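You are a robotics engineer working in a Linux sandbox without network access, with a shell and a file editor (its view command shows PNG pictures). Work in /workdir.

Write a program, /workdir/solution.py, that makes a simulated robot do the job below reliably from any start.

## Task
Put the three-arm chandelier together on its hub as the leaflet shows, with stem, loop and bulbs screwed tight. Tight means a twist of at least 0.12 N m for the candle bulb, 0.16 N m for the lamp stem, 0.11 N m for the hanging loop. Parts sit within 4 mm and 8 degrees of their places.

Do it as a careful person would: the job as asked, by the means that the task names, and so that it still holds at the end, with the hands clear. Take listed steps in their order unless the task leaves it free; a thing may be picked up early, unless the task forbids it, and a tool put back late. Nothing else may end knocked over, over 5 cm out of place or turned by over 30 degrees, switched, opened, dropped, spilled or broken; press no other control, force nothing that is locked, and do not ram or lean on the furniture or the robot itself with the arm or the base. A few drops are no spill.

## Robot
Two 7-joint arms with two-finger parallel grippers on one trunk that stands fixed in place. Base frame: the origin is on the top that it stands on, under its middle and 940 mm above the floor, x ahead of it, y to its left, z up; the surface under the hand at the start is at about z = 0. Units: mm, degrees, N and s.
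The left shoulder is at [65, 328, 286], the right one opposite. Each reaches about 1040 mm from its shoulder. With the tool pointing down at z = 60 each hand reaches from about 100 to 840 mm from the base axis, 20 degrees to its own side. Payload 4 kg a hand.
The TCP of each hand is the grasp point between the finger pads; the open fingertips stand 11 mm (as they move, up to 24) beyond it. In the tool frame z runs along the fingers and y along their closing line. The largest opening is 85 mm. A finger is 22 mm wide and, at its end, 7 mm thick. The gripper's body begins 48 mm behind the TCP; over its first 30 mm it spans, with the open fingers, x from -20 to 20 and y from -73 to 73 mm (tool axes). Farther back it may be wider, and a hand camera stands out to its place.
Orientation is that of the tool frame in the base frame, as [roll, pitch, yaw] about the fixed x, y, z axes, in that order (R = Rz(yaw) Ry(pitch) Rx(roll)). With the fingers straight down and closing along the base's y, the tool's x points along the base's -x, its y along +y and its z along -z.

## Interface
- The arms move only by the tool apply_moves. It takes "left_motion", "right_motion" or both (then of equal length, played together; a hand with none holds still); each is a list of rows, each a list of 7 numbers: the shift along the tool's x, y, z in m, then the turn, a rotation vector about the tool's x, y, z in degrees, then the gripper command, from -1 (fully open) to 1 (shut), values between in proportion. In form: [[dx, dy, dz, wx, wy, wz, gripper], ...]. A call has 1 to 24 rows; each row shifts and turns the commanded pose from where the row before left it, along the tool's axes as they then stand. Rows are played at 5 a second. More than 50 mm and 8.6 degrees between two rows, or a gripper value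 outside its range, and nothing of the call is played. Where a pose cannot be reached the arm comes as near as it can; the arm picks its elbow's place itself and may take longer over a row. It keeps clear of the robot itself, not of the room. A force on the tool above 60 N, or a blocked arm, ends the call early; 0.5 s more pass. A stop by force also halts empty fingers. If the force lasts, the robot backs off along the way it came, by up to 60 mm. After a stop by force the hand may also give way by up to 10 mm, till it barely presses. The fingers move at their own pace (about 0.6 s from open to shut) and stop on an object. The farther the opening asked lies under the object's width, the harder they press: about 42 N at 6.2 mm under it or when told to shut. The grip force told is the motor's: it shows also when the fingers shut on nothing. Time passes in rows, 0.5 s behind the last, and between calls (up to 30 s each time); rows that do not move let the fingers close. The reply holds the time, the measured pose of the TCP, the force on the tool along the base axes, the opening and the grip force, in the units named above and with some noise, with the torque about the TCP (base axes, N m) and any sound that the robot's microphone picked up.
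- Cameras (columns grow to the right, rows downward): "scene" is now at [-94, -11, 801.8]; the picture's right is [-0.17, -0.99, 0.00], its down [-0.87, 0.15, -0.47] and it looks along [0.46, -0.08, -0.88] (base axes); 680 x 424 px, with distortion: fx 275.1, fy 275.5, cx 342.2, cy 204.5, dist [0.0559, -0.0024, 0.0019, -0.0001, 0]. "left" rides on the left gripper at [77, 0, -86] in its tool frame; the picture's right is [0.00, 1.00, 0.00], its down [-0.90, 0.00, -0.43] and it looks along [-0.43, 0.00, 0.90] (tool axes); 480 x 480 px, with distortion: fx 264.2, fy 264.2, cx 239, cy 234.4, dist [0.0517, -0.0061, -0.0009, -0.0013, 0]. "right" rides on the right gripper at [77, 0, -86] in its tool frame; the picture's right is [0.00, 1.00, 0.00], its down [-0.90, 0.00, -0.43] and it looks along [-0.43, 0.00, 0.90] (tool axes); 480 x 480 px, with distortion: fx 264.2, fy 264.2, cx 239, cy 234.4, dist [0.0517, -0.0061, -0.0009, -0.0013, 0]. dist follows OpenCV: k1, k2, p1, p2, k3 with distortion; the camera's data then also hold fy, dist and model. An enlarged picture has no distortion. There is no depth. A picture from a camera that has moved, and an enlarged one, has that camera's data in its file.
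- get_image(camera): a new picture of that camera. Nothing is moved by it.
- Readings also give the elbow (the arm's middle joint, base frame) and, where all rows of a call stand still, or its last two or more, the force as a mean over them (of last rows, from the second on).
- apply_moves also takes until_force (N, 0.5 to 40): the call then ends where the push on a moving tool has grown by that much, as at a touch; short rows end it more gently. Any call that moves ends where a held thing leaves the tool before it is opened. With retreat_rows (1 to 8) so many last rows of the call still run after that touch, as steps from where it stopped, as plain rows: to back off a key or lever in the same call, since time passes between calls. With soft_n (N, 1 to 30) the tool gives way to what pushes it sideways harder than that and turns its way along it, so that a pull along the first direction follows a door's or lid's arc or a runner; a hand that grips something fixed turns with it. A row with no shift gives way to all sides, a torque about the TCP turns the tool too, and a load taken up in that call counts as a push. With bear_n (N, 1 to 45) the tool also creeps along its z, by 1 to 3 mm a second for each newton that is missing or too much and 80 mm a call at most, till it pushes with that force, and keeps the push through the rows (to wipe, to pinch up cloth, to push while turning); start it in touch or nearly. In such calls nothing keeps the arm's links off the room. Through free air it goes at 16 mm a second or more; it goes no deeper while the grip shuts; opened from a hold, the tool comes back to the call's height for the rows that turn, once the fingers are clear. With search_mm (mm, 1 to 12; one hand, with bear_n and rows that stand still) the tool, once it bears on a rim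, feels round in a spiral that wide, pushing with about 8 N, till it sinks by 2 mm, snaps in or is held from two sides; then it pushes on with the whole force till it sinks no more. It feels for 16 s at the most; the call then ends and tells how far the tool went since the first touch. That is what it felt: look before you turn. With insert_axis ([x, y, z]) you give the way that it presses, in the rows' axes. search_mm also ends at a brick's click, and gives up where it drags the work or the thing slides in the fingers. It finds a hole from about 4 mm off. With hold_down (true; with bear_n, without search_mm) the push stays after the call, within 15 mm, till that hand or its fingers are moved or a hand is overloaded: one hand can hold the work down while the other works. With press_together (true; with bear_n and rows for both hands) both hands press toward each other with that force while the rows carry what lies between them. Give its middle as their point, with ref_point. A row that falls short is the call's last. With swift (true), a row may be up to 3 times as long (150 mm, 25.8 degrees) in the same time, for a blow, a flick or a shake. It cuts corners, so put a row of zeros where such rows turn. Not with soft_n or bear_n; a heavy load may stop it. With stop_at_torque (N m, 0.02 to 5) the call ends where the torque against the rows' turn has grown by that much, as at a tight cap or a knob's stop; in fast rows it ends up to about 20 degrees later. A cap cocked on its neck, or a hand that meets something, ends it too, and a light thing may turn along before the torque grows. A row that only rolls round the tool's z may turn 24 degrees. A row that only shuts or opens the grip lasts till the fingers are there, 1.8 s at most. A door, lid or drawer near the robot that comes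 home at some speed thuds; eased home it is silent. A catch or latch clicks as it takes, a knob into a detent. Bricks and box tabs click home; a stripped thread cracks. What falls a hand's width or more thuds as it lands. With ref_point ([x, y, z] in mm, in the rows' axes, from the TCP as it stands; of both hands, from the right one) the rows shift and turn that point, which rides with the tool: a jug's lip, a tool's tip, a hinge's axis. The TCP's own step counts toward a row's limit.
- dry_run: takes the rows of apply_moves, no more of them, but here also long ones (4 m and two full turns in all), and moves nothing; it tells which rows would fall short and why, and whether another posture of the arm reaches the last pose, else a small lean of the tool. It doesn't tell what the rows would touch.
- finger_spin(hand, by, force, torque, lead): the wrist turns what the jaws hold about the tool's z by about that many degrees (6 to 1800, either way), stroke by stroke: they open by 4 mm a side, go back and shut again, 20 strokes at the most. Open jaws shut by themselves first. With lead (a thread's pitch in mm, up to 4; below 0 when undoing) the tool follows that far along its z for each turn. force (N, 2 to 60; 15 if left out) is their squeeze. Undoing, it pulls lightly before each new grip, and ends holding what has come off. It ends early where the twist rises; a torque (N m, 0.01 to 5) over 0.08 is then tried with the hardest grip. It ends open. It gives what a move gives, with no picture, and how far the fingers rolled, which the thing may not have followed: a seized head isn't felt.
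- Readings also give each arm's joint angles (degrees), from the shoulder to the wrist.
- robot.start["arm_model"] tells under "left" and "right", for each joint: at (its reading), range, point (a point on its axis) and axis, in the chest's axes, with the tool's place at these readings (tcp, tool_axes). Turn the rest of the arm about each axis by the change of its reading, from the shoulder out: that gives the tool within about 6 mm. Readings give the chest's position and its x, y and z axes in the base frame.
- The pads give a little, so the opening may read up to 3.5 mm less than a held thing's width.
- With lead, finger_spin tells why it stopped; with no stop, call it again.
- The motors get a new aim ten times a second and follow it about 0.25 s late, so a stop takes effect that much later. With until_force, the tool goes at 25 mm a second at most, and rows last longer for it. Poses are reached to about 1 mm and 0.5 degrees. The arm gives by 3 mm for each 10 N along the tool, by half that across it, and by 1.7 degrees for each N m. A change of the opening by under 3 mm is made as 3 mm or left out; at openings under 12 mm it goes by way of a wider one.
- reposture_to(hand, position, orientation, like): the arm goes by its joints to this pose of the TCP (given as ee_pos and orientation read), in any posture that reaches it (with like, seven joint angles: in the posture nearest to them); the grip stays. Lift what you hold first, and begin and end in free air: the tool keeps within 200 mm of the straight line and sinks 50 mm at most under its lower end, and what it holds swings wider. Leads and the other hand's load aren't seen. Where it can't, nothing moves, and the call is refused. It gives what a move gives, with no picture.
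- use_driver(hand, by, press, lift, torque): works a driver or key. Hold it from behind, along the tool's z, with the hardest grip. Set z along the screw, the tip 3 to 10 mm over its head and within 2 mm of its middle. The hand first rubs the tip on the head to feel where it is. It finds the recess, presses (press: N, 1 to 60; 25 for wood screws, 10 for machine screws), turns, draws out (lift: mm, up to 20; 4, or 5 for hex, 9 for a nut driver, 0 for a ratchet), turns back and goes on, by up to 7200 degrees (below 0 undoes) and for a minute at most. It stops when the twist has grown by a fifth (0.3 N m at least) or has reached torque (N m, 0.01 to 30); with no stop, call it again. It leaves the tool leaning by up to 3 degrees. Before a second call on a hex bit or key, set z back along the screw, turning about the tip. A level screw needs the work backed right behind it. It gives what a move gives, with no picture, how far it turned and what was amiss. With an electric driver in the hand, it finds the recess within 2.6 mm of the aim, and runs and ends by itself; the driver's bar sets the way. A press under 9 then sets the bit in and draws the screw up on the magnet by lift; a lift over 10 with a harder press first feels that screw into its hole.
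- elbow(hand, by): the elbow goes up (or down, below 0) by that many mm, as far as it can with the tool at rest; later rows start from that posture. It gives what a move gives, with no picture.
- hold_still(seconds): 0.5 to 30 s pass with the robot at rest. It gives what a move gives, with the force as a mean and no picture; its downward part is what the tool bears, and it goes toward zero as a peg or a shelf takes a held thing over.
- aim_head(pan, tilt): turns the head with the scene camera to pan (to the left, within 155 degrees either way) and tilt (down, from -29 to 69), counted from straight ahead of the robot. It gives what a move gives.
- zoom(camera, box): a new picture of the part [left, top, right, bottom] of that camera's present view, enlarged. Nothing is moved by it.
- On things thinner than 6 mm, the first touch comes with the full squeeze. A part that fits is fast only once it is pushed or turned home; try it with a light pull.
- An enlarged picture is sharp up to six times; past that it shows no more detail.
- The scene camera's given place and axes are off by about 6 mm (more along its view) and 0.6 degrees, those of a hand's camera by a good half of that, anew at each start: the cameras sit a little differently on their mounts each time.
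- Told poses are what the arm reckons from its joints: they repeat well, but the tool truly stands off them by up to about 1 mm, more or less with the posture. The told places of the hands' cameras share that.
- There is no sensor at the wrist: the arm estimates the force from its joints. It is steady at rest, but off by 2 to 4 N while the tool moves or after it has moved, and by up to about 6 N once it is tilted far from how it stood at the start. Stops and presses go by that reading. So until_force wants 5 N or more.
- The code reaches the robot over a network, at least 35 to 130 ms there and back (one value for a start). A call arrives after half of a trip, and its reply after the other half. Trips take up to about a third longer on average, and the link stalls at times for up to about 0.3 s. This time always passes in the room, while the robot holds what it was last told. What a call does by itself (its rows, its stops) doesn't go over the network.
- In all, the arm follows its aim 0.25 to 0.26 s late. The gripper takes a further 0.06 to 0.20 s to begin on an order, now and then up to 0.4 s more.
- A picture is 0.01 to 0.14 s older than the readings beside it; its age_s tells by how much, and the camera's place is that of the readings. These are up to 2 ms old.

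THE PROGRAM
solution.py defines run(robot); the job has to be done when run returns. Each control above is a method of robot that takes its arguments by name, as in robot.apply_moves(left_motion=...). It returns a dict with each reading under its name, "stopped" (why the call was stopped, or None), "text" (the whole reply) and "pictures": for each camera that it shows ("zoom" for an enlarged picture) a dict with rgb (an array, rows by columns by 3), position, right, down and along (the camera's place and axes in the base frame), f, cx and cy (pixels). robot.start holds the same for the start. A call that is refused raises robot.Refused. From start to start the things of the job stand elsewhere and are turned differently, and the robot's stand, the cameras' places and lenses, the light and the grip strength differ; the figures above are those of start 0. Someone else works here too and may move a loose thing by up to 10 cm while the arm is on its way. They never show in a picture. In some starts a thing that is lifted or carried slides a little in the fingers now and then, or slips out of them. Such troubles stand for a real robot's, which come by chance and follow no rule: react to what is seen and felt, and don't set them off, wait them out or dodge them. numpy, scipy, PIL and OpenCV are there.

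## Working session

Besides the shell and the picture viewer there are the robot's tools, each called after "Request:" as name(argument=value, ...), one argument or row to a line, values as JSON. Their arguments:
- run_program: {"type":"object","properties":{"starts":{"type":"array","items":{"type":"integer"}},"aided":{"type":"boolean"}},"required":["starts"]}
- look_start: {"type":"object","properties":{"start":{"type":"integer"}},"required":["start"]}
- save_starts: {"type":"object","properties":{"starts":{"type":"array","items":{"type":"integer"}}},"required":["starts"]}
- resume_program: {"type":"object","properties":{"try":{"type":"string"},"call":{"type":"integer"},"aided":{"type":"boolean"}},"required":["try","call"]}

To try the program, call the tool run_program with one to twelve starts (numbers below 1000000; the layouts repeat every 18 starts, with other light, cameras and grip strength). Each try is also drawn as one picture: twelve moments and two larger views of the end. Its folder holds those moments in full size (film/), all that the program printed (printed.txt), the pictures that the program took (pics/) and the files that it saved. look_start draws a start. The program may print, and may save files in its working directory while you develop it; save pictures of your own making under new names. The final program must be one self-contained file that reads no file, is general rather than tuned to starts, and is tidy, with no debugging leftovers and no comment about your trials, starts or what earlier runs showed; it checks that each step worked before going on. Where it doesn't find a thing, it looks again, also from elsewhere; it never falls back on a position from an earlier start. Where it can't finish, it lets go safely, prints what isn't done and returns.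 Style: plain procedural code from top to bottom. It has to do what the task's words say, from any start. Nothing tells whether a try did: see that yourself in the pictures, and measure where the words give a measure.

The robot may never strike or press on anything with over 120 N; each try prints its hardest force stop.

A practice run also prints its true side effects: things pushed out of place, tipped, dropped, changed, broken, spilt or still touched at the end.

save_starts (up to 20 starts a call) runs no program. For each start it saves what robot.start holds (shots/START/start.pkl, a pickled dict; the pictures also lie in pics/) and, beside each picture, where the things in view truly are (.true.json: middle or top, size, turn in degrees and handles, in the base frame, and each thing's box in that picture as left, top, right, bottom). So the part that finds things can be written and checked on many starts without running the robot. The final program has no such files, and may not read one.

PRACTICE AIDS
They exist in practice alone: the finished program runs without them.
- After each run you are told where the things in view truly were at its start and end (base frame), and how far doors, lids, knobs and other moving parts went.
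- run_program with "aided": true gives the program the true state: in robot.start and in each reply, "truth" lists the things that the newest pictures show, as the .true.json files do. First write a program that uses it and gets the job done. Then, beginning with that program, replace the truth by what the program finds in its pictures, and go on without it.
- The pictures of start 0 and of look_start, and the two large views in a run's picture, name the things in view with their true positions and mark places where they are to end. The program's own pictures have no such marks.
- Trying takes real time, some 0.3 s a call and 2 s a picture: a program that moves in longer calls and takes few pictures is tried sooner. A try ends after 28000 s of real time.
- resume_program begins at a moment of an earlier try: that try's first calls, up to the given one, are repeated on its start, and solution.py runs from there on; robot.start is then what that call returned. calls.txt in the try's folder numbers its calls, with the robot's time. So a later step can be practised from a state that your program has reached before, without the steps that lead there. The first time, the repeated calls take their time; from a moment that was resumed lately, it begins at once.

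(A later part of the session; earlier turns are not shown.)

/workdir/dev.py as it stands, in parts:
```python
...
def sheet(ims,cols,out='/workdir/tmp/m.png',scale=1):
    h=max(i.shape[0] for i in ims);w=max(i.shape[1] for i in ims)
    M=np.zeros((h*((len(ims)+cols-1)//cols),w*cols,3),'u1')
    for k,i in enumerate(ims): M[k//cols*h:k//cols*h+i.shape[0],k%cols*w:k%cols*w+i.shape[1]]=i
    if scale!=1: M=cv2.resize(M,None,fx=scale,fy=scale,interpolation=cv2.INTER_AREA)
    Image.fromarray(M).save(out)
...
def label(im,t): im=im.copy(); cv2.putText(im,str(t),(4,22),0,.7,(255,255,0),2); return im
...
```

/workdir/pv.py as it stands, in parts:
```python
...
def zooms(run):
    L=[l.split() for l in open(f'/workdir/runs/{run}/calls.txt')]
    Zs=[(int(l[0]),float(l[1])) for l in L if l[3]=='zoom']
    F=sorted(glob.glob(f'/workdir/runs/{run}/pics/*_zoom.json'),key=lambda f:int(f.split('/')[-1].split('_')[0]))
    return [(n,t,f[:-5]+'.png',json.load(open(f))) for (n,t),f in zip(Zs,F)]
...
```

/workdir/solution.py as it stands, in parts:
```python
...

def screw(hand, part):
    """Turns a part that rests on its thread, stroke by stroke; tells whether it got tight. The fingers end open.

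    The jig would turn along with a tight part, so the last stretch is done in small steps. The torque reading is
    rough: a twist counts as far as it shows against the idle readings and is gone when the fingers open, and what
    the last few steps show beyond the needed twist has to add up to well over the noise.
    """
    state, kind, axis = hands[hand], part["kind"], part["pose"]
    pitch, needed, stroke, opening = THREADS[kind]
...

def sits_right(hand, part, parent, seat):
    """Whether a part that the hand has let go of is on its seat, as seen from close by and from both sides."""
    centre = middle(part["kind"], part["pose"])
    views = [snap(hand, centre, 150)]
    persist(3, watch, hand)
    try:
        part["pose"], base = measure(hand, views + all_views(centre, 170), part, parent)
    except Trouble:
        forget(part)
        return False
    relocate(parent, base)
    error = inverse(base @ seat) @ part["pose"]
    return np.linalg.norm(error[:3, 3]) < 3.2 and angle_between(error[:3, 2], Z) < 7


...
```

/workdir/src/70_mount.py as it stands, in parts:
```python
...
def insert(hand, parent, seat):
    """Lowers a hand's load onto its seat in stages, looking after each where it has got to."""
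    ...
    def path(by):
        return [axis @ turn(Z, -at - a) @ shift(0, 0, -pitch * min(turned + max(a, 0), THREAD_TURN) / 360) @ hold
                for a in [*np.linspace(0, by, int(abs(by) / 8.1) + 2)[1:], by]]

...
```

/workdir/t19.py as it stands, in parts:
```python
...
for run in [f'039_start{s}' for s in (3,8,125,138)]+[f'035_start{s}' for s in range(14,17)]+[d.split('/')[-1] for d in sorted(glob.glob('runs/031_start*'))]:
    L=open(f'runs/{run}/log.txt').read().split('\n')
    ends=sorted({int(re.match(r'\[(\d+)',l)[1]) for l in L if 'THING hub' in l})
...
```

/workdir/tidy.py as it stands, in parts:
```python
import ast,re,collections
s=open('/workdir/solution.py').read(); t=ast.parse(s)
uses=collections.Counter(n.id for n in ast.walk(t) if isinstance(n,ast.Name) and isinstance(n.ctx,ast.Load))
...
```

Request:
run_program(
  starts=[206,207,208,209,210,211,212,213,214,215,216,217],
)

```text
start 206: the program ran to its end; ended at 1624 s after 1233 calls; force stops 0; side effects: none; picture: runs/040_start206/film.png
truly, at the start (base frame, mm): lamp arm middle [107.0, 56.0, 10.0], turned 81.0 degrees; drip cup middle [412.0, -386.0, 15.0], turned -142.0 degrees; candle sleeve middle [241.0, -354.0, 32.0], turned 133.0 degrees; lamp arm middle [365.0, 186.0, 60.0], turned -88.0 degrees; drip cup middle [316.0, -267.0, 15.0], turned 139.0 degrees; candle sleeve middle [342.0, -494.0, 23.0], turned -15.0 degrees; lamp arm middle [470.0, 190.0, 60.0], turned -88.0 degrees; drip cup middle [403.0, -254.0, 15.0], turned -85.0 degrees; candle sleeve middle [526.0, -289.0, 32.0], turned 178.0 degrees; hub cover middle [445.0, 65.0, 17.0], turned -157.0 degrees; candle bulb middle [147.0, -401.0, 18.0], turned 108.0 degrees; candle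 bulb middle [303.0, -385.0, 26.0], turned 87.0 degrees; candle bulb middle [429.0, -515.0, 17.0], turned -61.0 degrees; lamp stem middle [514.0, -451.0, 25.0], turned 45.0 degrees; hanging loop middle [546.0, -388.0, 12.0], turned 99.0 degrees; lamp hub middle [357.0, -98.0, 73.0], turned -92.0 degrees
truly, at the end (base frame, mm): lamp arm middle [386.0, -160.0, 101.0], turned -64.0 degrees; drip cup middle [241.0, -87.0, 98.0], turned -122.0 degrees; candle sleeve middle [406.0, -199.0, 119.0], turned 14.0 degrees; lamp arm middle [285.0, -92.0, 101.0], turned 175.0 degrees; drip cup middle [420.0, -2.0, 98.0], turned -173.0 degrees; candle sleeve middle [420.0, -2.0, 119.0], turned -53.0 degrees; lamp arm middle [394.0, -39.0, 101.0], turned 55.0 degrees; drip cup middle [407.0, -200.0, 98.0], turned -67.0 degrees; candle sleeve middle [241.0, -87.0, 119.0], turned -172.0 degrees; hub cover middle [355.0, -97.0, 98.0], turned 110.0 degrees; candle bulb middle [406.0, -200.0, 173.0], turned 132.0 degrees; candle bulb middle [420.0, -2.0, 173.0], turned 130.0 degrees; candle bulb middle [240.0, -88.0, 173.0], turned 96.0 degrees; lamp stem middle [355.0, -97.0, 162.0], turned 51.0 degrees; hanging loop middle [355.0, -97.0, 233.0], turned 35.0 degrees; mug middle [458.0, 529.0, 47.0], turned 108.0 degrees
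truly, parts that move: kettle lid turns from 0 (shut) to 82 (open) degrees: -0 at the start, -0 to -0 on the way, -0 at the end
The chandelier is assembled.

start 207: the program ran to its end; ended at 1992 s after 1457 calls; force stops 0; side effects: none; picture: runs/040_start207/film.png
truly, at the start (base frame, mm): lamp arm middle [202.0, 141.0, 19.0], turned 121.0 degrees; drip cup middle [201.0, -335.0, 15.0], turned 101.0 degrees; lamp arm middle [334.0, 108.0, 19.0], turned 144.0 degrees; drip cup middle [459.0, -464.0, 15.0], turned 87.0 degrees; candle sleeve middle [342.0, -354.0, 32.0], turned -24.0 degrees; lamp arm middle [190.0, 203.0, 19.0], turned -71.0 degrees; drip cup middle [398.0, -280.0, 15.0], turned -5.0 degrees; candle sleeve middle [265.0, -383.0, 32.0], turned 165.0 degrees; hub cover middle [530.0, 18.0, 17.0], turned -173.0 degrees; candle bulb middle [249.0, -470.0, 26.0], turned 122.0 degrees; candle bulb middle [397.0, -409.0, 26.0], turned 103.0 degrees; candle bulb middle [275.0, -284.0, 26.0], turned 7.0 degrees; lamp stem middle [448.0, -194.0, 16.0], turned -59.0 degrees; hanging loop middle [524.0, -441.0, 16.0], turned -132.0 degrees; lamp hub middle [357.0, -98.0, 73.0], turned -92.0 degrees; lamp jig middle [357.0, -98.0, 26.0], turned -92.0 degrees
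truly, at the end (base frame, mm): lamp arm middle [382.0, -162.0, 101.0], turned -68.0 degrees; drip cup middle [241.0, -86.0, 98.0], turned -30.0 degrees; candle sleeve middle [241.0, -86.0, 119.0], turned -53.0 degrees; lamp arm middle [398.0, -42.0, 101.0], turned 52.0 degrees; drip cup middle [399.0, -204.0, 98.0], turned 139.0 degrees; candle sleeve middle [399.0, -204.0, 119.0], turned 31.0 degrees; lamp arm middle [286.0, -91.0, 101.0], turned 174.0 degrees; drip cup middle [425.0, -7.0, 98.0], turned -66.0 degrees; candle sleeve middle [425.0, -7.0, 119.0], turned 78.0 degrees; hub cover middle [355.0, -98.0, 98.0], turned 95.0 degrees; candle bulb middle [241.0, -86.0, 173.0], turned 72.0 degrees; candle bulb middle [426.0, -7.0, 173.0], turned -113.0 degrees; candle bulb middle [399.0, -204.0, 173.0], turned 111.0 degrees; lamp stem middle [355.0, -98.0, 162.0], turned -144.0 degrees; hanging loop middle [355.0, -98.0, 233.0], turned -46.0 degrees; mug middle [458.0, 529.0, 47.0], turned 108.0 degrees
truly, parts that move: kettle lid turns from 0 (shut) to 82 (open) degrees: -0 at the start, -0 to -0 on the way, -0 at the end
Setback: the loop has slid in the fingers.
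Setback: the loop has slid in the fingers.
Setback: the loop had to be put down.
The chandelier is assembled.

start 208: the program ran to its end; ended at 2074 s after 1658 calls; force stops 0; side effects: none; picture: runs/040_start208/film.png
truly, at the start (base frame, mm): lamp arm middle [110.0, 240.0, 10.0], turned -76.0 degrees; drip cup middle [227.0, -229.0, 12.0], turned -26.0 degrees; candle sleeve middle [201.0, -298.0, 32.0], turned -71.0 degrees; lamp arm middle [583.0, 55.0, 13.0], turned 143.0 degrees; drip cup middle [330.0, -314.0, 15.0], turned 81.0 degrees; candle sleeve middle [558.0, -318.0, 13.0], turned -93.0 degrees; lamp arm middle [481.0, 254.0, 19.0], turned 179.0 degrees; drip cup middle [410.0, -358.0, 15.0], turned 132.0 degrees; hub cover middle [404.0, 149.0, 17.0], turned -88.0 degrees; candle bulb middle [219.0, -381.0, 26.0], turned -82.0 degrees; candle bulb middle [209.0, -466.0, 52.0], turned 128.0 degrees; candle bulb middle [401.0, -261.0, 26.0], turned -41.0 degrees; lamp stem middle [442.0, -448.0, 25.0], turned -10.0 degrees; hanging loop middle [512.0, -415.0, 17.0], turned -136.0 degrees; lamp hub middle [357.0, -98.0, 73.0], turned -92.0 degrees; lamp jig middle [357.0, -98.0, 26.0], turned -92.0 degrees
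truly, at the end (base frame, mm): lamp arm middle [388.0, -165.0, 101.0], turned -65.0 degrees; drip cup middle [407.0, -206.0, 98.0], turned 120.0 degrees; candle sleeve middle [423.0, -7.0, 119.0], turned -124.0 degrees; lamp arm middle [289.0, -96.0, 101.0], turned 175.0 degrees; drip cup middle [424.0, -7.0, 98.0], turned 93.0 degrees; candle sleeve middle [244.0, -93.0, 119.0], turned -71.0 degrees; lamp arm middle [398.0, -44.0, 101.0], turned 55.0 degrees; drip cup middle [244.0, -93.0, 98.0], turned 87.0 degrees; candle sleeve middle [406.0, -206.0, 119.0], turned 124.0 degrees; hub cover middle [358.0, -101.0, 98.0], turned -160.0 degrees; candle bulb middle [407.0, -206.0, 173.0], turned 25.0 degrees; candle bulb middle [424.0, -7.0, 173.0], turned -71.0 degrees; candle bulb middle [244.0, -93.0, 173.0], turned 57.0 degrees; lamp stem middle [359.0, -102.0, 162.0], turned 27.0 degrees; hanging loop middle [359.0, -102.0, 233.0], turned 44.0 degrees; mug middle [458.0, 529.0, 47.0], turned 108.0 degrees
truly, parts that move: kettle lid turns from 0 (shut) to 82 (open) degrees: -0 at the start, -0 to -0 on the way, -0 at the end
Setback: something is in the way of the grip on the cup.
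Setback: the sleeve has moved.
Setback: the sleeve has moved.
Setback: the sleeve has moved.
Setback: the sleeve has slid in the fingers.
The chandelier is assembled.

start 209: the program ran to its end; ended at 1786 s after 1278 calls; force stops 0; side effects: none; picture: runs/040_start209/film.png
truly, at the start (base frame, mm): lamp arm middle [200.0, 220.0, 19.0], turned 105.0 degrees; drip cup middle [219.0, -189.0, 15.0], turned -94.0 degrees; candle sleeve middle [314.0, -379.0, 32.0], turned -50.0 degrees; lamp arm middle [445.0, 299.0, 23.0], turned 96.0 degrees; drip cup middle [380.0, -185.0, 15.0], turned 88.0 degrees; candle sleeve middle [202.0, -269.0, 32.0], turned 55.0 degrees; lamp arm middle [351.0, 110.0, 17.0], turned 153.0 degrees; drip cup middle [310.0, -273.0, 15.0], turned -169.0 degrees; candle sleeve middle [482.0, -380.0, 32.0], turned -90.0 degrees; hub cover middle [189.0, 118.0, 14.0], turned 140.0 degrees; candle bulb middle [294.0, -113.0, 17.0], turned 176.0 degrees; candle bulb middle [397.0, -296.0, 27.0], turned 138.0 degrees; candle bulb middle [173.0, -351.0, 26.0], turned 159.0 degrees; lamp stem middle [514.0, -259.0, 25.0], turned -131.0 degrees; hanging loop middle [527.0, -160.0, 13.0], turned 96.0 degrees; lamp hub middle [357.0, 2.0, 73.0], turned -92.0 degrees
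truly, at the end (base frame, mm): lamp arm middle [387.0, -61.0, 101.0], turned -65.0 degrees; drip cup middle [406.0, -102.0, 98.0], turned -98.0 degrees; candle sleeve middle [420.0, 98.0, 119.0], turned 19.0 degrees; lamp arm middle [287.0, 8.0, 101.0], turned 175.0 degrees; drip cup middle [243.0, 12.0, 98.0], turned 107.0 degrees; candle sleeve middle [406.0, -101.0, 119.0], turned 0.0 degrees; lamp arm middle [396.0, 61.0, 101.0], turned 57.0 degrees; drip cup middle [421.0, 98.0, 98.0], turned -92.0 degrees; candle sleeve middle [242.0, 12.0, 119.0], turned -33.0 degrees; hub cover middle [357.0, 2.0, 98.0], turned -21.0 degrees; candle bulb middle [420.0, 98.0, 173.0], turned 161.0 degrees; candle bulb middle [242.0, 12.0, 173.0], turned 38.0 degrees; candle bulb middle [406.0, -102.0, 173.0], turned 160.0 degrees; lamp stem middle [357.0, 2.0, 162.0], turned 91.0 degrees; hanging loop middle [357.0, 2.0, 233.0], turned 34.0 degrees; mug middle [458.0, 629.0, 47.0], turned 108.0 degrees
truly, parts that move: kettle lid turns from 0 (shut) to 82 (open) degrees: -0 at the start, -0 to -0 on the way, -0 at the end
The chandelier is assembled.

start 210: the program ran to its end; ended at 2078 s after 1622 calls; force stops 0; side effects: none; picture: runs/040_start210/film.png
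truly, at the start (base frame, mm): lamp arm middle [352.0, 298.0, 19.0], turned 109.0 degrees; drip cup middle [191.0, -138.0, 14.0], turned 138.0 degrees; candle sleeve middle [176.0, -281.0, 32.0], turned 163.0 degrees; lamp arm middle [468.0, 232.0, 19.0], turned 100.0 degrees; drip cup middle [282.0, -214.0, 15.0], turned 15.0 degrees; candle sleeve middle [270.0, -101.0, 13.0], turned 178.0 degrees; lamp arm middle [598.0, 207.0, 12.0], turned 125.0 degrees; drip cup middle [422.0, -178.0, 15.0], turned 68.0 degrees; candle sleeve middle [525.0, -249.0, 32.0], turned -18.0 degrees; hub cover middle [193.0, 193.0, 17.0], turned 165.0 degrees; candle bulb middle [265.0, -373.0, 26.0], turned 37.0 degrees; candle bulb middle [439.0, -369.0, 26.0], turned -84.0 degrees; candle bulb middle [355.0, -346.0, 26.0], turned -40.0 degrees; lamp stem middle [528.0, -319.0, 25.0], turned -70.0 degrees; hanging loop middle [178.0, -368.0, 15.0], turned 50.0 degrees; tumbler middle [482.0, 458.0, 46.0], turned -92.0 degrees
truly, at the end (base frame, mm): lamp arm middle [387.0, -61.0, 101.0], turned -65.0 degrees; drip cup middle [406.0, -101.0, 98.0], turned -75.0 degrees; candle sleeve middle [406.0, -102.0, 119.0], turned 120.0 degrees; lamp arm middle [287.0, 7.0, 101.0], turned 175.0 degrees; drip cup middle [422.0, 96.0, 98.0], turned 89.0 degrees; candle sleeve middle [423.0, 96.0, 119.0], turned -12.0 degrees; lamp arm middle [397.0, 59.0, 101.0], turned 54.0 degrees; drip cup middle [243.0, 12.0, 98.0], turned -41.0 degrees; candle sleeve middle [243.0, 11.0, 119.0], turned -3.0 degrees; hub cover middle [357.0, 2.0, 98.0], turned -113.0 degrees; candle bulb middle [423.0, 96.0, 173.0], turned 173.0 degrees; candle bulb middle [242.0, 12.0, 173.0], turned 69.0 degrees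; candle bulb middle [407.0, -102.0, 173.0], turned 131.0 degrees; lamp stem middle [357.0, 2.0, 162.0], turned 96.0 degrees; hanging loop middle [357.0, 2.0, 233.0], turned 129.0 degrees; mug middle [458.0, 629.0, 47.0], turned 108.0 degrees
truly, parts that move: kettle lid turns from 0 (shut) to 82 (open) degrees: -0 at the start, -0 to -0 on the way, -0 at the end
Setback: the arm has slid in the fingers.
Setback: the cover slipped out of the fingers.
Setback: the loop has to be gripped in another way.
Setback: the loop had to be put down.
Setback: the loop has slid in the fingers.
Setback: the bulb had to be put down.
The chandelier is assembled.

start 211: the program ran to its end; ended at 1731 s after 1324 calls; force stops 0; side effects: none; picture: runs/040_start211/film.png
truly, at the start (base frame, mm): lamp arm middle [245.0, 169.0, 19.0], turned 54.0 degrees; drip cup middle [180.0, -130.0, 12.0], turned -126.0 degrees; candle sleeve middle [129.0, -296.0, 13.0], turned -92.0 degrees; lamp arm middle [373.0, 276.0, 31.0], turned -46.0 degrees; drip cup middle [278.0, -263.0, 15.0], turned -101.0 degrees; candle sleeve middle [453.0, -109.0, 13.0], turned -175.0 degrees; lamp arm middle [290.0, 259.0, 23.0], turned -27.0 degrees; drip cup middle [323.0, -149.0, 15.0], turned 61.0 degrees; candle sleeve middle [510.0, -382.0, 32.0], turned -137.0 degrees; hub cover middle [505.0, 125.0, 16.0], turned -45.0 degrees; candle bulb middle [150.0, -363.0, 18.0], turned 117.0 degrees; candle bulb middle [550.0, -208.0, 17.0], turned 19.0 degrees; candle bulb middle [390.0, -189.0, 26.0], turned 109.0 degrees; lamp stem middle [287.0, -373.0, 25.0], turned 78.0 degrees; hanging loop middle [450.0, -341.0, 17.0], turned 24.0 degrees; lamp hub middle [357.0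, 2.0, 73.0], turned -92.0 degrees
truly, at the end (base frame, mm): lamp arm middle [387.0, -62.0, 101.0], turned -65.0 degrees; drip cup middle [422.0, 96.0, 98.0], turned -7.0 degrees; candle sleeve middle [242.0, 9.0, 119.0], turned 61.0 degrees; lamp arm middle [287.0, 6.0, 101.0], turned 177.0 degrees; drip cup middle [242.0, 9.0, 98.0], turned -81.0 degrees; candle sleeve middle [422.0, 96.0, 119.0], turned 90.0 degrees; lamp arm middle [397.0, 59.0, 101.0], turned 55.0 degrees; drip cup middle [405.0, -102.0, 98.0], turned 147.0 degrees; candle sleeve middle [406.0, -102.0, 119.0], turned -90.0 degrees; hub cover middle [358.0, 2.0, 98.0], turned -174.0 degrees; candle bulb middle [242.0, 8.0, 173.0], turned 70.0 degrees; candle bulb middle [422.0, 96.0, 173.0], turned 122.0 degrees; candle bulb middle [406.0, -102.0, 173.0], turned 138.0 degrees; lamp stem middle [357.0, 2.0, 162.0], turned 89.0 degrees; hanging loop middle [357.0, 2.0, 233.0], turned 41.0 degrees; mug middle [458.0, 629.0, 47.0], turned 108.0 degrees
truly, parts that move: kettle lid turns from 0 (shut) to 82 (open) degrees: -0 at the start, -0 to -0 on the way, -0 at the end
Setback: the arm has slid in the fingers.
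The chandelier is assembled.

start 212: the program ran to its end; ended at 1796 s after 1382 calls; force stops 0; side effects: none; picture: runs/040_start212/film.png
truly, at the start (base frame, mm): lamp arm middle [408.0, 195.0, 19.0], turned 79.0 degrees; drip cup middle [174.0, -146.0, 13.0], turned -14.0 degrees; candle sleeve middle [177.0, -365.0, 32.0], turned -129.0 degrees; lamp arm middle [214.0, 299.0, 17.0], turned 142.0 degrees; drip cup middle [308.0, -203.0, 15.0], turned -94.0 degrees; candle sleeve middle [460.0, -292.0, 32.0], turned -142.0 degrees; lamp arm middle [558.0, 229.0, 16.0], turned 75.0 degrees; drip cup middle [326.0, -275.0, 15.0], turned -16.0 degrees; candle sleeve middle [453.0, -366.0, 32.0], turned 57.0 degrees; hub cover middle [191.0, 111.0, 14.0], turned 28.0 degrees; candle bulb middle [153.0, -254.0, 19.0], turned 115.0 degrees; candle bulb middle [339.0, -376.0, 27.0], turned -99.0 degrees; candle bulb middle [540.0, -313.0, 17.0], turned -28.0 degrees; lamp stem middle [495.0, -178.0, 25.0], turned -77.0 degrees; hanging loop middle [461.0, -229.0, 17.0], turned -16.0 degrees; tumbler middle [482.0, 458.0, 46.0], turned -92.0 degrees
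truly, at the end (base frame, mm): lamp arm middle [288.0, 6.0, 101.0], turned 174.0 degrees; drip cup middle [410.0, -102.0, 98.0], turned 26.0 degrees; candle sleeve middle [410.0, -102.0, 119.0], turned 164.0 degrees; lamp arm middle [390.0, -62.0, 101.0], turned -63.0 degrees; drip cup middle [243.0, 10.0, 98.0], turned -121.0 degrees; candle sleeve middle [243.0, 10.0, 119.0], turned -94.0 degrees; lamp arm middle [397.0, 58.0, 101.0], turned 56.0 degrees; drip cup middle [422.0, 95.0, 98.0], turned 69.0 degrees; candle sleeve middle [422.0, 95.0, 119.0], turned 105.0 degrees; hub cover middle [358.0, 0.0, 98.0], turned -103.0 degrees; candle bulb middle [410.0, -102.0, 173.0], turned 98.0 degrees; candle bulb middle [422.0, 95.0, 173.0], turned 131.0 degrees; candle bulb middle [243.0, 10.0, 173.0], turned 125.0 degrees; lamp stem middle [358.0, 0.0, 162.0], turned 124.0 degrees; hanging loop middle [358.0, 0.0, 233.0], turned 40.0 degrees; mug middle [458.0, 629.0, 47.0], turned 108.0 degrees
truly, parts that move: kettle lid turns from 0 (shut) to 82 (open) degrees: -0 at the start, -0 to -0 on the way, -0 at the end; kettle switch turns from 0 (shut) to 14 (open) degrees: 0 at the start, 0 to 0 on the way, 0 at the end
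Setback: the arm slipped out of the fingers.
Setback: the arm has slid in the fingers.
The chandelier is assembled.

start 213: the program ran to its end; ended at 1704 s after 1297 calls; force stops 0; side effects: none; picture: runs/040_start213/film.png
truly, at the start (base frame, mm): lamp arm middle [128.0, 72.0, 10.0], turned 90.0 degrees; drip cup middle [221.0, -293.0, 15.0], turned -92.0 degrees; candle sleeve middle [219.0, -368.0, 32.0], turned -92.0 degrees; lamp arm middle [316.0, 135.0, 19.0], turned 140.0 degrees; drip cup middle [322.0, -361.0, 15.0], turned 61.0 degrees; candle sleeve middle [243.0, -229.0, 23.0], turned 3.0 degrees; lamp arm middle [445.0, 31.0, 15.0], turned 93.0 degrees; drip cup middle [399.0, -299.0, 15.0], turned -92.0 degrees; candle sleeve middle [500.0, -390.0, 32.0], turned -80.0 degrees; hub cover middle [492.0, 41.0, 17.0], turned -124.0 degrees; candle bulb middle [406.0, -356.0, 26.0], turned 137.0 degrees; candle bulb middle [495.0, -449.0, 26.0], turned 175.0 degrees; lamp stem middle [542.0, -290.0, 23.0], turned 54.0 degrees; hanging loop middle [410.0, -498.0, 9.0], turned 86.0 degrees; lamp hub middle [357.0, -98.0, 73.0], turned -92.0 degrees; lamp arm board middle [354.0, 144.0, 20.0], turned -90.0 degrees
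truly, at the end (base frame, mm): lamp arm middle [388.0, -163.0, 101.0], turned -64.0 degrees; drip cup middle [422.0, -5.0, 98.0], turned 160.0 degrees; candle sleeve middle [422.0, -5.0, 119.0], turned 168.0 degrees; lamp arm middle [287.0, -96.0, 101.0], turned 176.0 degrees; drip cup middle [242.0, -93.0, 98.0], turned 140.0 degrees; candle sleeve middle [243.0, -93.0, 119.0], turned -49.0 degrees; lamp arm middle [397.0, -42.0, 101.0], turned 55.0 degrees; drip cup middle [408.0, -204.0, 98.0], turned -157.0 degrees; candle sleeve middle [407.0, -204.0, 119.0], turned -90.0 degrees; hub cover middle [357.0, -100.0, 98.0], turned 112.0 degrees; candle bulb middle [422.0, -5.0, 173.0], turned 72.0 degrees; candle bulb middle [407.0, -204.0, 173.0], turned 116.0 degrees; candle bulb middle [242.0, -93.0, 173.0], turned 4.0 degrees; lamp stem middle [357.0, -100.0, 162.0], turned 87.0 degrees; hanging loop middle [357.0, -100.0, 233.0], turned 33.0 degrees; mug middle [458.0, 529.0, 47.0], turned 108.0 degrees
truly, parts that move: kettle lid turns from 0 (shut) to 82 (open) degrees: -0 at the start, -0 to -0 on the way, -0 at the end
The chandelier is assembled.

start 214: the program ran to its end; ended at 1846 s after 1370 calls; force stops 0; side effects: none; picture: runs/040_start214/film.png
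truly, at the start (base frame, mm): lamp arm middle [236.0, 276.0, 19.0], turned -158.0 degrees; drip cup middle [529.0, -269.0, 15.0], turned 53.0 degrees; candle sleeve middle [467.0, -167.0, 32.0], turned -90.0 degrees; lamp arm middle [286.0, 264.0, 27.0], turned 23.0 degrees; drip cup middle [162.0, -269.0, 12.0], turned -74.0 degrees; candle sleeve middle [326.0, -246.0, 32.0], turned -10.0 degrees; lamp arm middle [583.0, 136.0, 10.0], turned 112.0 degrees; drip cup middle [407.0, -162.0, 15.0], turned 164.0 degrees; candle sleeve middle [430.0, -267.0, 32.0], turned -93.0 degrees; hub cover middle [328.0, 121.0, 17.0], turned -74.0 degrees; candle bulb middle [237.0, -300.0, 26.0], turned 44.0 degrees; candle bulb middle [337.0, -361.0, 26.0], turned 175.0 degrees; candle bulb middle [268.0, -360.0, 26.0], turned 156.0 degrees; lamp stem middle [506.0, -191.0, 24.0], turned 154.0 degrees; hanging loop middle [485.0, -361.0, 17.0], turned 30.0 degrees; lamp hub middle [357.0, 2.0, 73.0], turned -92.0 degrees
truly, at the end (base frame, mm): lamp arm middle [387.0, -63.0, 101.0], turned -65.0 degrees; drip cup middle [406.0, -104.0, 98.0], turned -107.0 degrees; candle sleeve middle [406.0, -104.0, 119.0], turned -50.0 degrees; lamp arm middle [395.0, 58.0, 101.0], turned 57.0 degrees; drip cup middle [242.0, 8.0, 98.0], turned -44.0 degrees; candle sleeve middle [420.0, 95.0, 119.0], turned 26.0 degrees; lamp arm middle [287.0, 4.0, 101.0], turned 175.0 degrees; drip cup middle [420.0, 95.0, 98.0], turned -8.0 degrees; candle sleeve middle [242.0, 8.0, 119.0], turned 16.0 degrees; hub cover middle [357.0, -1.0, 98.0], turned 85.0 degrees; candle bulb middle [406.0, -104.0, 173.0], turned 113.0 degrees; candle bulb middle [242.0, 8.0, 173.0], turned -53.0 degrees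; candle bulb middle [420.0, 96.0, 173.0], turned 178.0 degrees; lamp stem middle [356.0, 0.0, 162.0], turned -149.0 degrees; hanging loop middle [356.0, 0.0, 233.0], turned 38.0 degrees; mug middle [458.0, 629.0, 47.0], turned 108.0 degrees
truly, parts that move: kettle lid turns from 0 (shut) to 82 (open) degrees: -0 at the start, -0 to -0 on the way, -0 at the end
Setback: the sleeve has moved.
The chandelier is assembled.

start 215: the program ran to its end; ended at 1877 s after 1350 calls; force stops 0; side effects: none; picture: runs/040_start215/film.png
truly, at the start (base frame, mm): lamp arm middle [100.0, 290.0, 14.0], turned -120.0 degrees; drip cup middle [177.0, -180.0, 12.0], turned 41.0 degrees; lamp arm middle [271.0, 64.0, 17.0], turned 8.0 degrees; drip cup middle [260.0, -246.0, 15.0], turned -92.0 degrees; candle sleeve middle [437.0, -187.0, 23.0], turned -117.0 degrees; lamp arm middle [335.0, 191.0, 21.0], turned 68.0 degrees; drip cup middle [473.0, -357.0, 15.0], turned 158.0 degrees; candle sleeve middle [313.0, -342.0, 32.0], turned -48.0 degrees; hub cover middle [146.0, 100.0, 17.0], turned 50.0 degrees; candle bulb middle [171.0, -249.0, 26.0], turned -8.0 degrees; candle bulb middle [302.0, -229.0, 26.0], turned 162.0 degrees; candle bulb middle [177.0, -316.0, 26.0], turned 55.0 degrees; lamp stem middle [445.0, -299.0, 25.0], turned -97.0 degrees; hanging loop middle [356.0, -447.0, 10.0], turned 87.0 degrees; kettle lid middle [683.0, 434.0, 214.0], turned to -0.0 degrees (shut 0.0, open 82.0); kettle switch middle [585.0, 386.0, 38.0], turned to 0.0 degrees (shut 0.0, open 14.0)
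truly, at the end (base frame, mm): lamp arm middle [334.0, -111.0, 101.0], turned -67.0 degrees; drip cup middle [351.0, -152.0, 98.0], turned -172.0 degrees; candle sleeve middle [372.0, 47.0, 119.0], turned 58.0 degrees; lamp arm middle [347.0, 10.0, 101.0], turned 55.0 degrees; drip cup middle [372.0, 47.0, 98.0], turned -50.0 degrees; candle sleeve middle [193.0, -34.0, 119.0], turned -74.0 degrees; lamp arm middle [237.0, -39.0, 101.0], turned 173.0 degrees; drip cup middle [192.0, -34.0, 98.0], turned 27.0 degrees; candle sleeve middle [351.0, -152.0, 119.0], turned 0.0 degrees; hub cover middle [307.0, -47.0, 98.0], turned -16.0 degrees; candle bulb middle [352.0, -153.0, 173.0], turned 138.0 degrees; candle bulb middle [192.0, -34.0, 173.0], turned -121.0 degrees; candle bulb middle [373.0, 47.0, 173.0], turned -86.0 degrees; lamp stem middle [306.0, -47.0, 162.0], turned 121.0 degrees; hanging loop middle [306.0, -47.0, 233.0], turned 34.0 degrees; mug middle [408.0, 579.0, 47.0], turned 108.0 degrees
truly, parts that move: kettle lid turns from 0 (shut) to 82 (open) degrees: -0 at the start, -0 to -0 on the way, -0 at the end; kettle switch turns from 0 (shut) to 14 (open) degrees: 0 at the start, 0 to 0 on the way, 0 at the end
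Setback: the arm has slid in the fingers.
The chandelier is assembled.

start 216: the program ran to its end; ended at 2099 s after 1630 calls; force stops 0; side effects: none; picture: runs/040_start216/film.png
truly, at the start (base frame, mm): lamp arm middle [188.0, 143.0, 14.0], turned 137.0 degrees; drip cup middle [163.0, -206.0, 12.0], turned 111.0 degrees; candle sleeve middle [171.0, -390.0, 23.0], turned -168.0 degrees; lamp arm middle [343.0, 225.0, 23.0], turned 49.0 degrees; drip cup middle [310.0, -196.0, 15.0], turned -92.0 degrees; candle sleeve middle [274.0, -131.0, 23.0], turned 148.0 degrees; lamp arm middle [601.0, 117.0, 10.0], turned 123.0 degrees; drip cup middle [389.0, -137.0, 12.0], turned 137.0 degrees; candle sleeve middle [557.0, -233.0, 13.0], turned -92.0 degrees; hub cover middle [421.0, 309.0, 17.0], turned -9.0 degrees; candle bulb middle [420.0, -244.0, 26.0], turned -120.0 degrees; candle bulb middle [297.0, -286.0, 26.0], turned 93.0 degrees; candle bulb middle [504.0, -347.0, 26.0], turned -72.0 degrees; lamp stem middle [497.0, -161.0, 25.0], turned 115.0 degrees; hanging loop middle [441.0, -306.0, 17.0], turned -101.0 degrees; lamp leaflet middle [709.0, -255.0, 184.0], turned -92.0 degrees
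truly, at the end (base frame, mm): lamp arm middle [287.0, 5.0, 101.0], turned 177.0 degrees; drip cup middle [409.0, -101.0, 98.0], turned 60.0 degrees; candle sleeve middle [409.0, -100.0, 119.0], turned 83.0 degrees; lamp arm middle [396.0, 60.0, 101.0], turned 55.0 degrees; drip cup middle [242.0, 7.0, 98.0], turned 109.0 degrees; candle sleeve middle [243.0, 7.0, 119.0], turned -167.0 degrees; lamp arm middle [389.0, -61.0, 101.0], turned -64.0 degrees; drip cup middle [422.0, 97.0, 98.0], turned 169.0 degrees; candle sleeve middle [422.0, 97.0, 119.0], turned -133.0 degrees; hub cover middle [357.0, 2.0, 98.0], turned 131.0 degrees; candle bulb middle [409.0, -101.0, 173.0], turned 49.0 degrees; candle bulb middle [422.0, 97.0, 173.0], turned 77.0 degrees; candle bulb middle [242.0, 8.0, 173.0], turned 112.0 degrees; lamp stem middle [357.0, 2.0, 162.0], turned 91.0 degrees; hanging loop middle [357.0, 2.0, 233.0], turned 39.0 degrees; mug middle [458.0, 629.0, 47.0], turned 108.0 degrees
truly, parts that move: kettle lid turns from 0 (shut) to 82 (open) degrees: -0 at the start, -0 to -0 on the way, -0 at the end
Setback: the arm slipped out of the fingers.
Setback: the arm has slid in the fingers.
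Setback: the arm has slid in the fingers.
Setback: the fingers missed the cup.
The chandelier is assembled.

start 217: the program ran to its end; ended at 1654 s after 1289 calls; force stops 0; side effects: none; picture: runs/040_start217/film.png
truly, at the start (base frame, mm): lamp arm middle [158.0, 104.0, 17.0], turned 122.0 degrees; drip cup middle [228.0, -260.0, 15.0], turned -79.0 degrees; candle sleeve middle [163.0, -262.0, 23.0], turned -42.0 degrees; lamp arm middle [276.0, 214.0, 36.0], turned -170.0 degrees; candle sleeve middle [363.0, -387.0, 32.0], turned 177.0 degrees; lamp arm middle [423.0, -35.0, 16.0], turned 16.0 degrees; drip cup middle [408.0, -251.0, 15.0], turned 51.0 degrees; candle sleeve middle [460.0, -444.0, 32.0], turned -3.0 degrees; hub cover middle [333.0, 84.0, 17.0], turned 174.0 degrees; candle bulb middle [307.0, -381.0, 26.0], turned -31.0 degrees; candle bulb middle [133.0, -281.0, 17.0], turned 173.0 degrees; candle bulb middle [505.0, -371.0, 26.0], turned -136.0 degrees; lamp stem middle [502.0, -453.0, 25.0], turned 120.0 degrees; hanging loop middle [438.0, -361.0, 17.0], turned 77.0 degrees; lamp hub middle [357.0, -98.0, 73.0], turned -92.0 degrees; lamp jig middle [357.0, -98.0, 26.0], turned -92.0 degrees
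truly, at the end (base frame, mm): lamp arm middle [287.0, -93.0, 101.0], turned 175.0 degrees; drip cup middle [421.0, -3.0, 98.0], turned -107.0 degrees; candle sleeve middle [243.0, -89.0, 119.0], turned -117.0 degrees; lamp arm middle [386.0, -162.0, 101.0], turned -66.0 degrees; drip cup middle [242.0, -89.0, 98.0], turned -30.0 degrees; candle sleeve middle [405.0, -202.0, 119.0], turned -136.0 degrees; lamp arm middle [396.0, -40.0, 101.0], turned 56.0 degrees; drip cup middle [405.0, -203.0, 98.0], turned 65.0 degrees; candle sleeve middle [421.0, -3.0, 119.0], turned 58.0 degrees; hub cover middle [357.0, -98.0, 98.0], turned 70.0 degrees; candle bulb middle [405.0, -203.0, 173.0], turned 134.0 degrees; candle bulb middle [242.0, -90.0, 173.0], turned 142.0 degrees; candle bulb middle [421.0, -3.0, 173.0], turned -124.0 degrees; lamp stem middle [357.0, -98.0, 162.0], turned 126.0 degrees; hanging loop middle [357.0, -98.0, 233.0], turned 41.0 degrees; mug middle [458.0, 529.0, 47.0], turned 108.0 degrees
truly, parts that move: kettle lid turns from 0 (shut) to 82 (open) degrees: -0 at the start, -0 to -0 on the way, -0 at the end
The chandelier is assembled.
```

```bash
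cd /workdir; ls runs/040_start210/film | tr '\n' ' '; echo; sed -n '400,403p' runs/040_start210/calls.txt | cut -c1-300; cat pv.py seq.py
```

```text
00_0s.png 01_58s.png 02_110s.png 03_212s.png 04_333s.png 05_517s.png 06_716s.png 07_938s.png 08_1168s.png 09_1439s.png 10_1772s.png 11_2078s.png 
400 458.3 s dry_run
401 460.8 s apply_moves
402 460.9 s zoom
403 460.9 s dry_run
# pv.py RUN cols scale t0 t1 [camera s|h] [every]  -> tmp/m.png from pics/ of a final-build run
exec(open('/workdir/dev.py').read())
def zooms(run):
    L=[l.split() for l in open(f'/workdir/runs/{run}/calls.txt')]
    Zs=[(int(l[0]),float(l[1])) for l in L if l[3]=='zoom']
    F=sorted(glob.glob(f'/workdir/runs/{run}/pics/*_zoom.json'),key=lambda f:int(f.split('/')[-1].split('_')[0]))
    return [(n,t,f[:-5]+'.png',json.load(open(f))) for (n,t),f in zip(Zs,F)]
if __name__=='__main__':
    run,cols,scale,a,b=sys.argv[1],int(sys.argv[2]),*map(float,sys.argv[3:6]); cam=(sys.argv+['a'])[6]; ev=int((sys.argv+['1','1'])[7])
    S=[z for z in zooms(run) if a<=z[1]<=b and (cam=='a' or (cam=='s')==(z[3]['position'][2]>750 and z[3]['position'][0]<0))][::ev]
    print(len(S)); sheet([label(np.array(Image.open(f).convert('RGB')),f'{n} {t}') for n,t,f,j in S],cols,scale=scale)
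import sys
run,a,b=sys.argv[1],float(sys.argv[2]),float(sys.argv[3])
out=[]
for l in open(f'/workdir/runs/{run}/calls.txt'):
    n,t,_,k=l.split()[:4]
    if a<float(t)<b: out.append({'dry_run':'d','apply_moves':'m','zoom':'z','reposture_to':'R'}.get(k,'?')+(f'[{n}@{float(t):.0f}]' if int(n)%20==0 else ''))
print(''.join(out))
```

View /workdir/runs/040_start210/film.png

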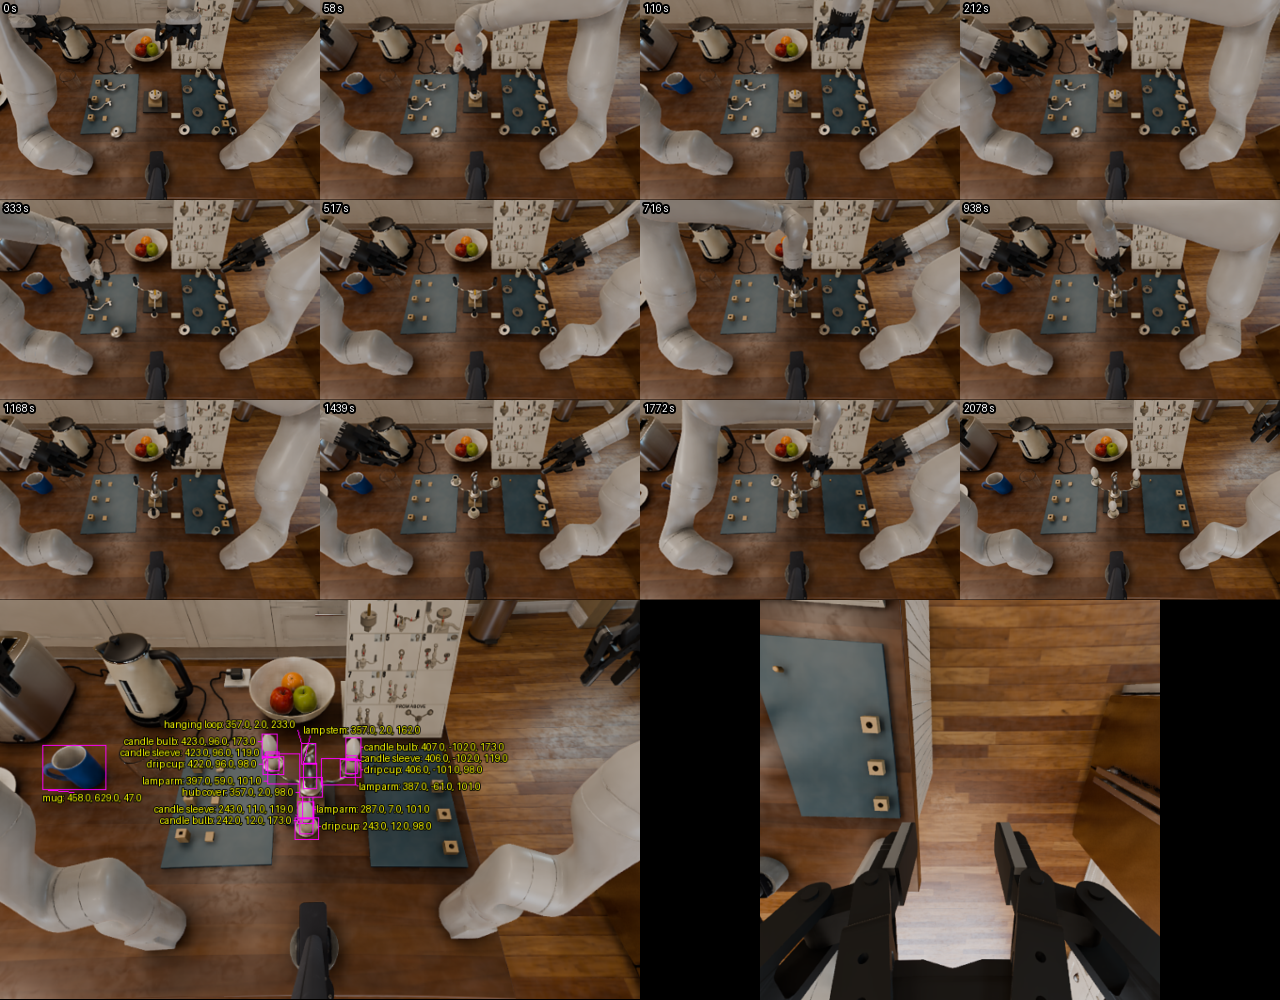

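```bash
cd /workdir && cat > endv.py <<'E'
import sys; sys.path.insert(0,'/workdir')
from pv import *
ims=[]
for d in sorted(glob.glob(f'runs/{sys.argv[1]}_start*')):
    run=d.split('/')[-1]; Zs=zooms(run)
    S=[z for z in Zs if z[3]['position'][2]>750 and z[3]['position'][0]<0]
    k=max(i for i,z in enumerate(Zs) if z in S and z[3]['f']<1400)
    im=np.array(Image.open(Zs[k-2][2]).convert('RGB'))[::-1,::-1]
    ims.append(label(np.ascontiguousarray(im[:330]),run[9:]))
sheet(ims,4,scale=0.9)
E
python3 endv.py 040
```

```text
(no output)
```

View /workdir/tmp/m.png

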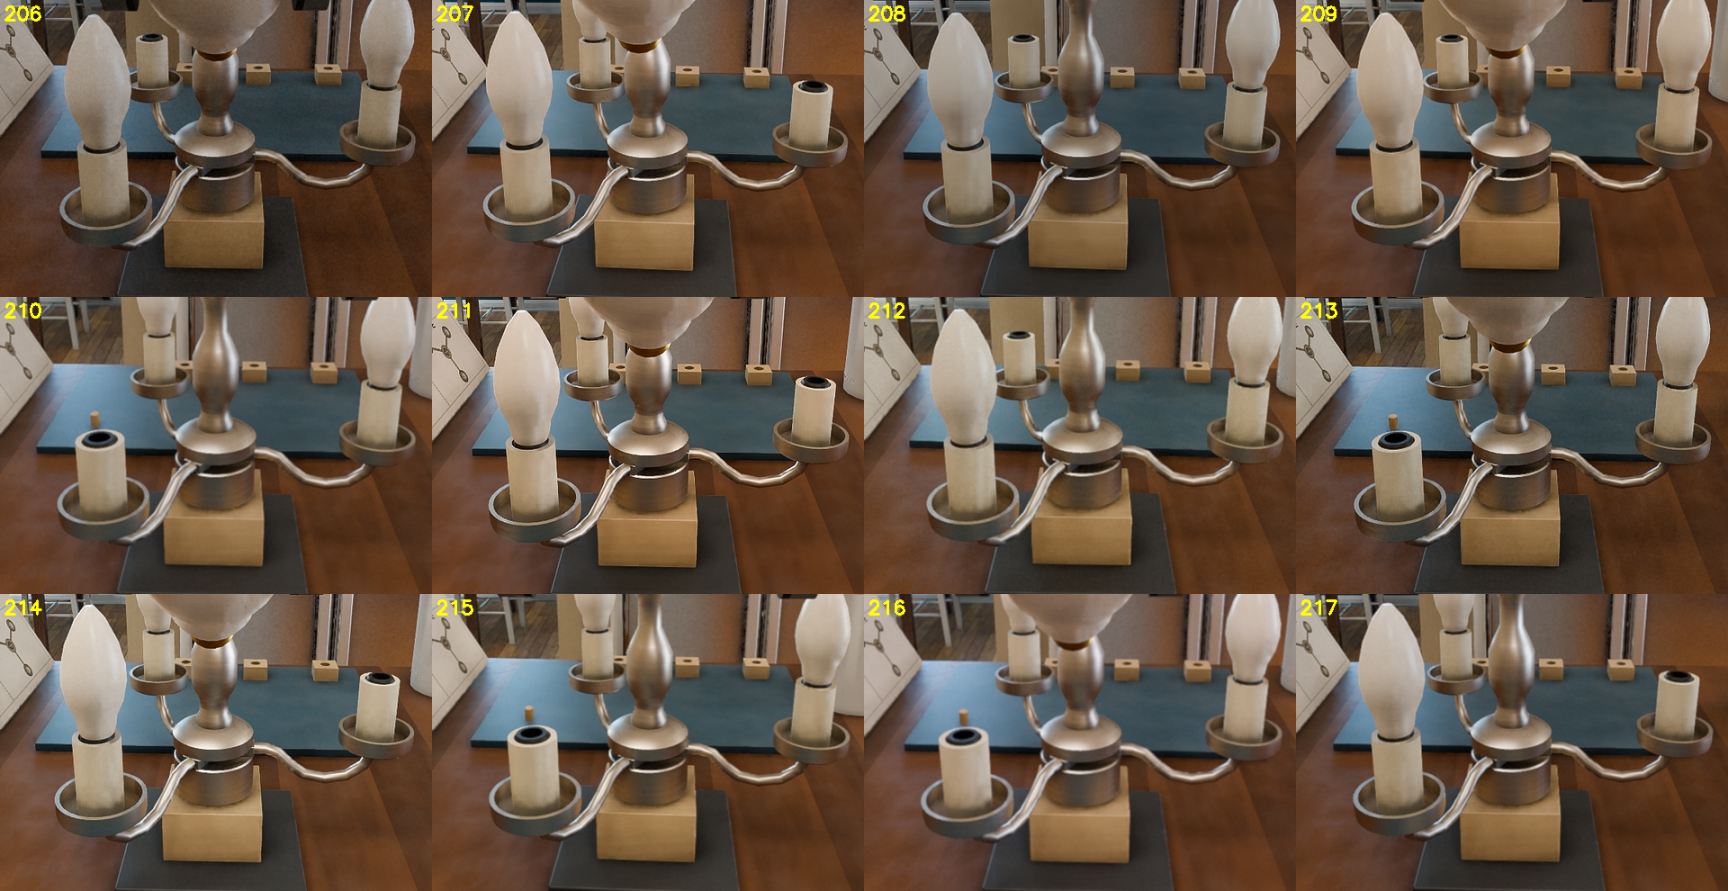

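```bash
cd /workdir && python3 - <<'E'
import re,glob,numpy as np,collections
def scr(f): s=open(f).read(); return s[s.index('def screw('):s.index('def sits_right(')] if 'def sits_right(' in s else ''
now=scr('solution.py')
R=collections.defaultdict(list)
for d in sorted(glob.glob('runs/03*_start*')):
    try: L=open(d+'/log.txt').read()
    except: continue
    if 'TW' not in L: continue
    same=scr(d+'/solution.py')==now
    print(d[5:],same,end='; ')
    for blk in L.split('> screw')[1:]:
        m=re.findall(r'TW (\w+) (\d+):([-\d.]+)/([-\d.]+)',blk)
        if m: R[m[0][0]].append((int(m[-1][1]),min(float(m[-1][2]),float(m[-1][3]))))
print()
for k,v in R.items():
    v=np.array(v); print(k,len(v),'turn',v[:,0].min(),np.median(v[:,0]),v[:,0].max(),'last twist min %.2f med %.2f max %.2f'%(v[:,1].min(),np.median(v[:,1]),v[:,1].max()))
E
python3 seq.py 040_start208 1000 1500
```

```text
031_start18 True; 031_start20 True; 031_start21 True; 031_start23 True; 031_start29 True; 031_start30 True; 031_start31 True; 
stem 7 turn 1101.0 1107.0 1125.0 last twist min 0.29 med 0.34 max 0.45
loop 7 turn 1080.0 1083.0 1089.0 last twist min 0.14 med 0.33 max 0.49
bulb 18 turn 1074.0 1086.0 1092.0 last twist min 0.18 med 0.29 max 0.66
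mmzdmmzz[800@1008]zdmddmzzdmzdmmzmmmmd[820@1031]mdmRdmdmzzzzzzdmmzzz[840@1060]mzzzmzzzmzzzmzzzmmzd[860@1091]mmzzzdmddmzzdmzdmmzm[880@1118]mmmdmdmzzzzzzdmmzzzm[900@1140]zzzmzzzmzzzmmzdmmzzz[920@1157]ddmzzdmzdmmzmmmmdmdm[940@1186]dmmzzzmzzzmmmmmmdmdm[960@1210]zzzzzzdmmzzzmzzzmzzz[980@1222]mzzzmmzdmmzzzddmzzdm[1000@1244]zdmmzmdmdmRdmzdmzdmz[1020@1266]dmzdmzdmzdmzdmzdmdmz[1040@1282]dmzdmzdmzdmzdmzdmzdm[1060@1296]zdmzzzzzzddmzzdmzdmm[1080@1313]zmdmdmzdmzdmzdmzdmzd[1100@1329]mzdmzdmzdmdmzdmzdmzd[1120@1346]mzdmzdmzdmzdmzdmzzzz[1140@1360]zzddmzzdmzdmmzmdmdmz[1160@1382]dmzdmzdmzdmzdmzdmzdm[1180@1399]zdmRdmzdmzdmzdmzdmzd[1200@1415]mzdmzdmzdmzzzzzzddmz[1220@1434]zdmzdmmzmmmmdmRdmmdm[1240@1466]mzzzmzzzmmdmdmdmmzzz[1260@1484]mzzzmmmmmmdmd
```

```bash
cd /workdir && python3 - <<'E'
import sys; sys.path.insert(0,'/workdir')
from pv import *
Zs={z[0]:z for z in zooms('040_start208')}
ns=[1001,1005,1077,1081,1148,1152,1224,1228]
sheet([label(np.array(Image.open(Zs[n][2]).convert('RGB')),n) for n in ns],4,scale=0.75)
E
```

```text
Traceback (most recent call last):
  File "<stdin>", line 5, in <module>
KeyError: 1148
```

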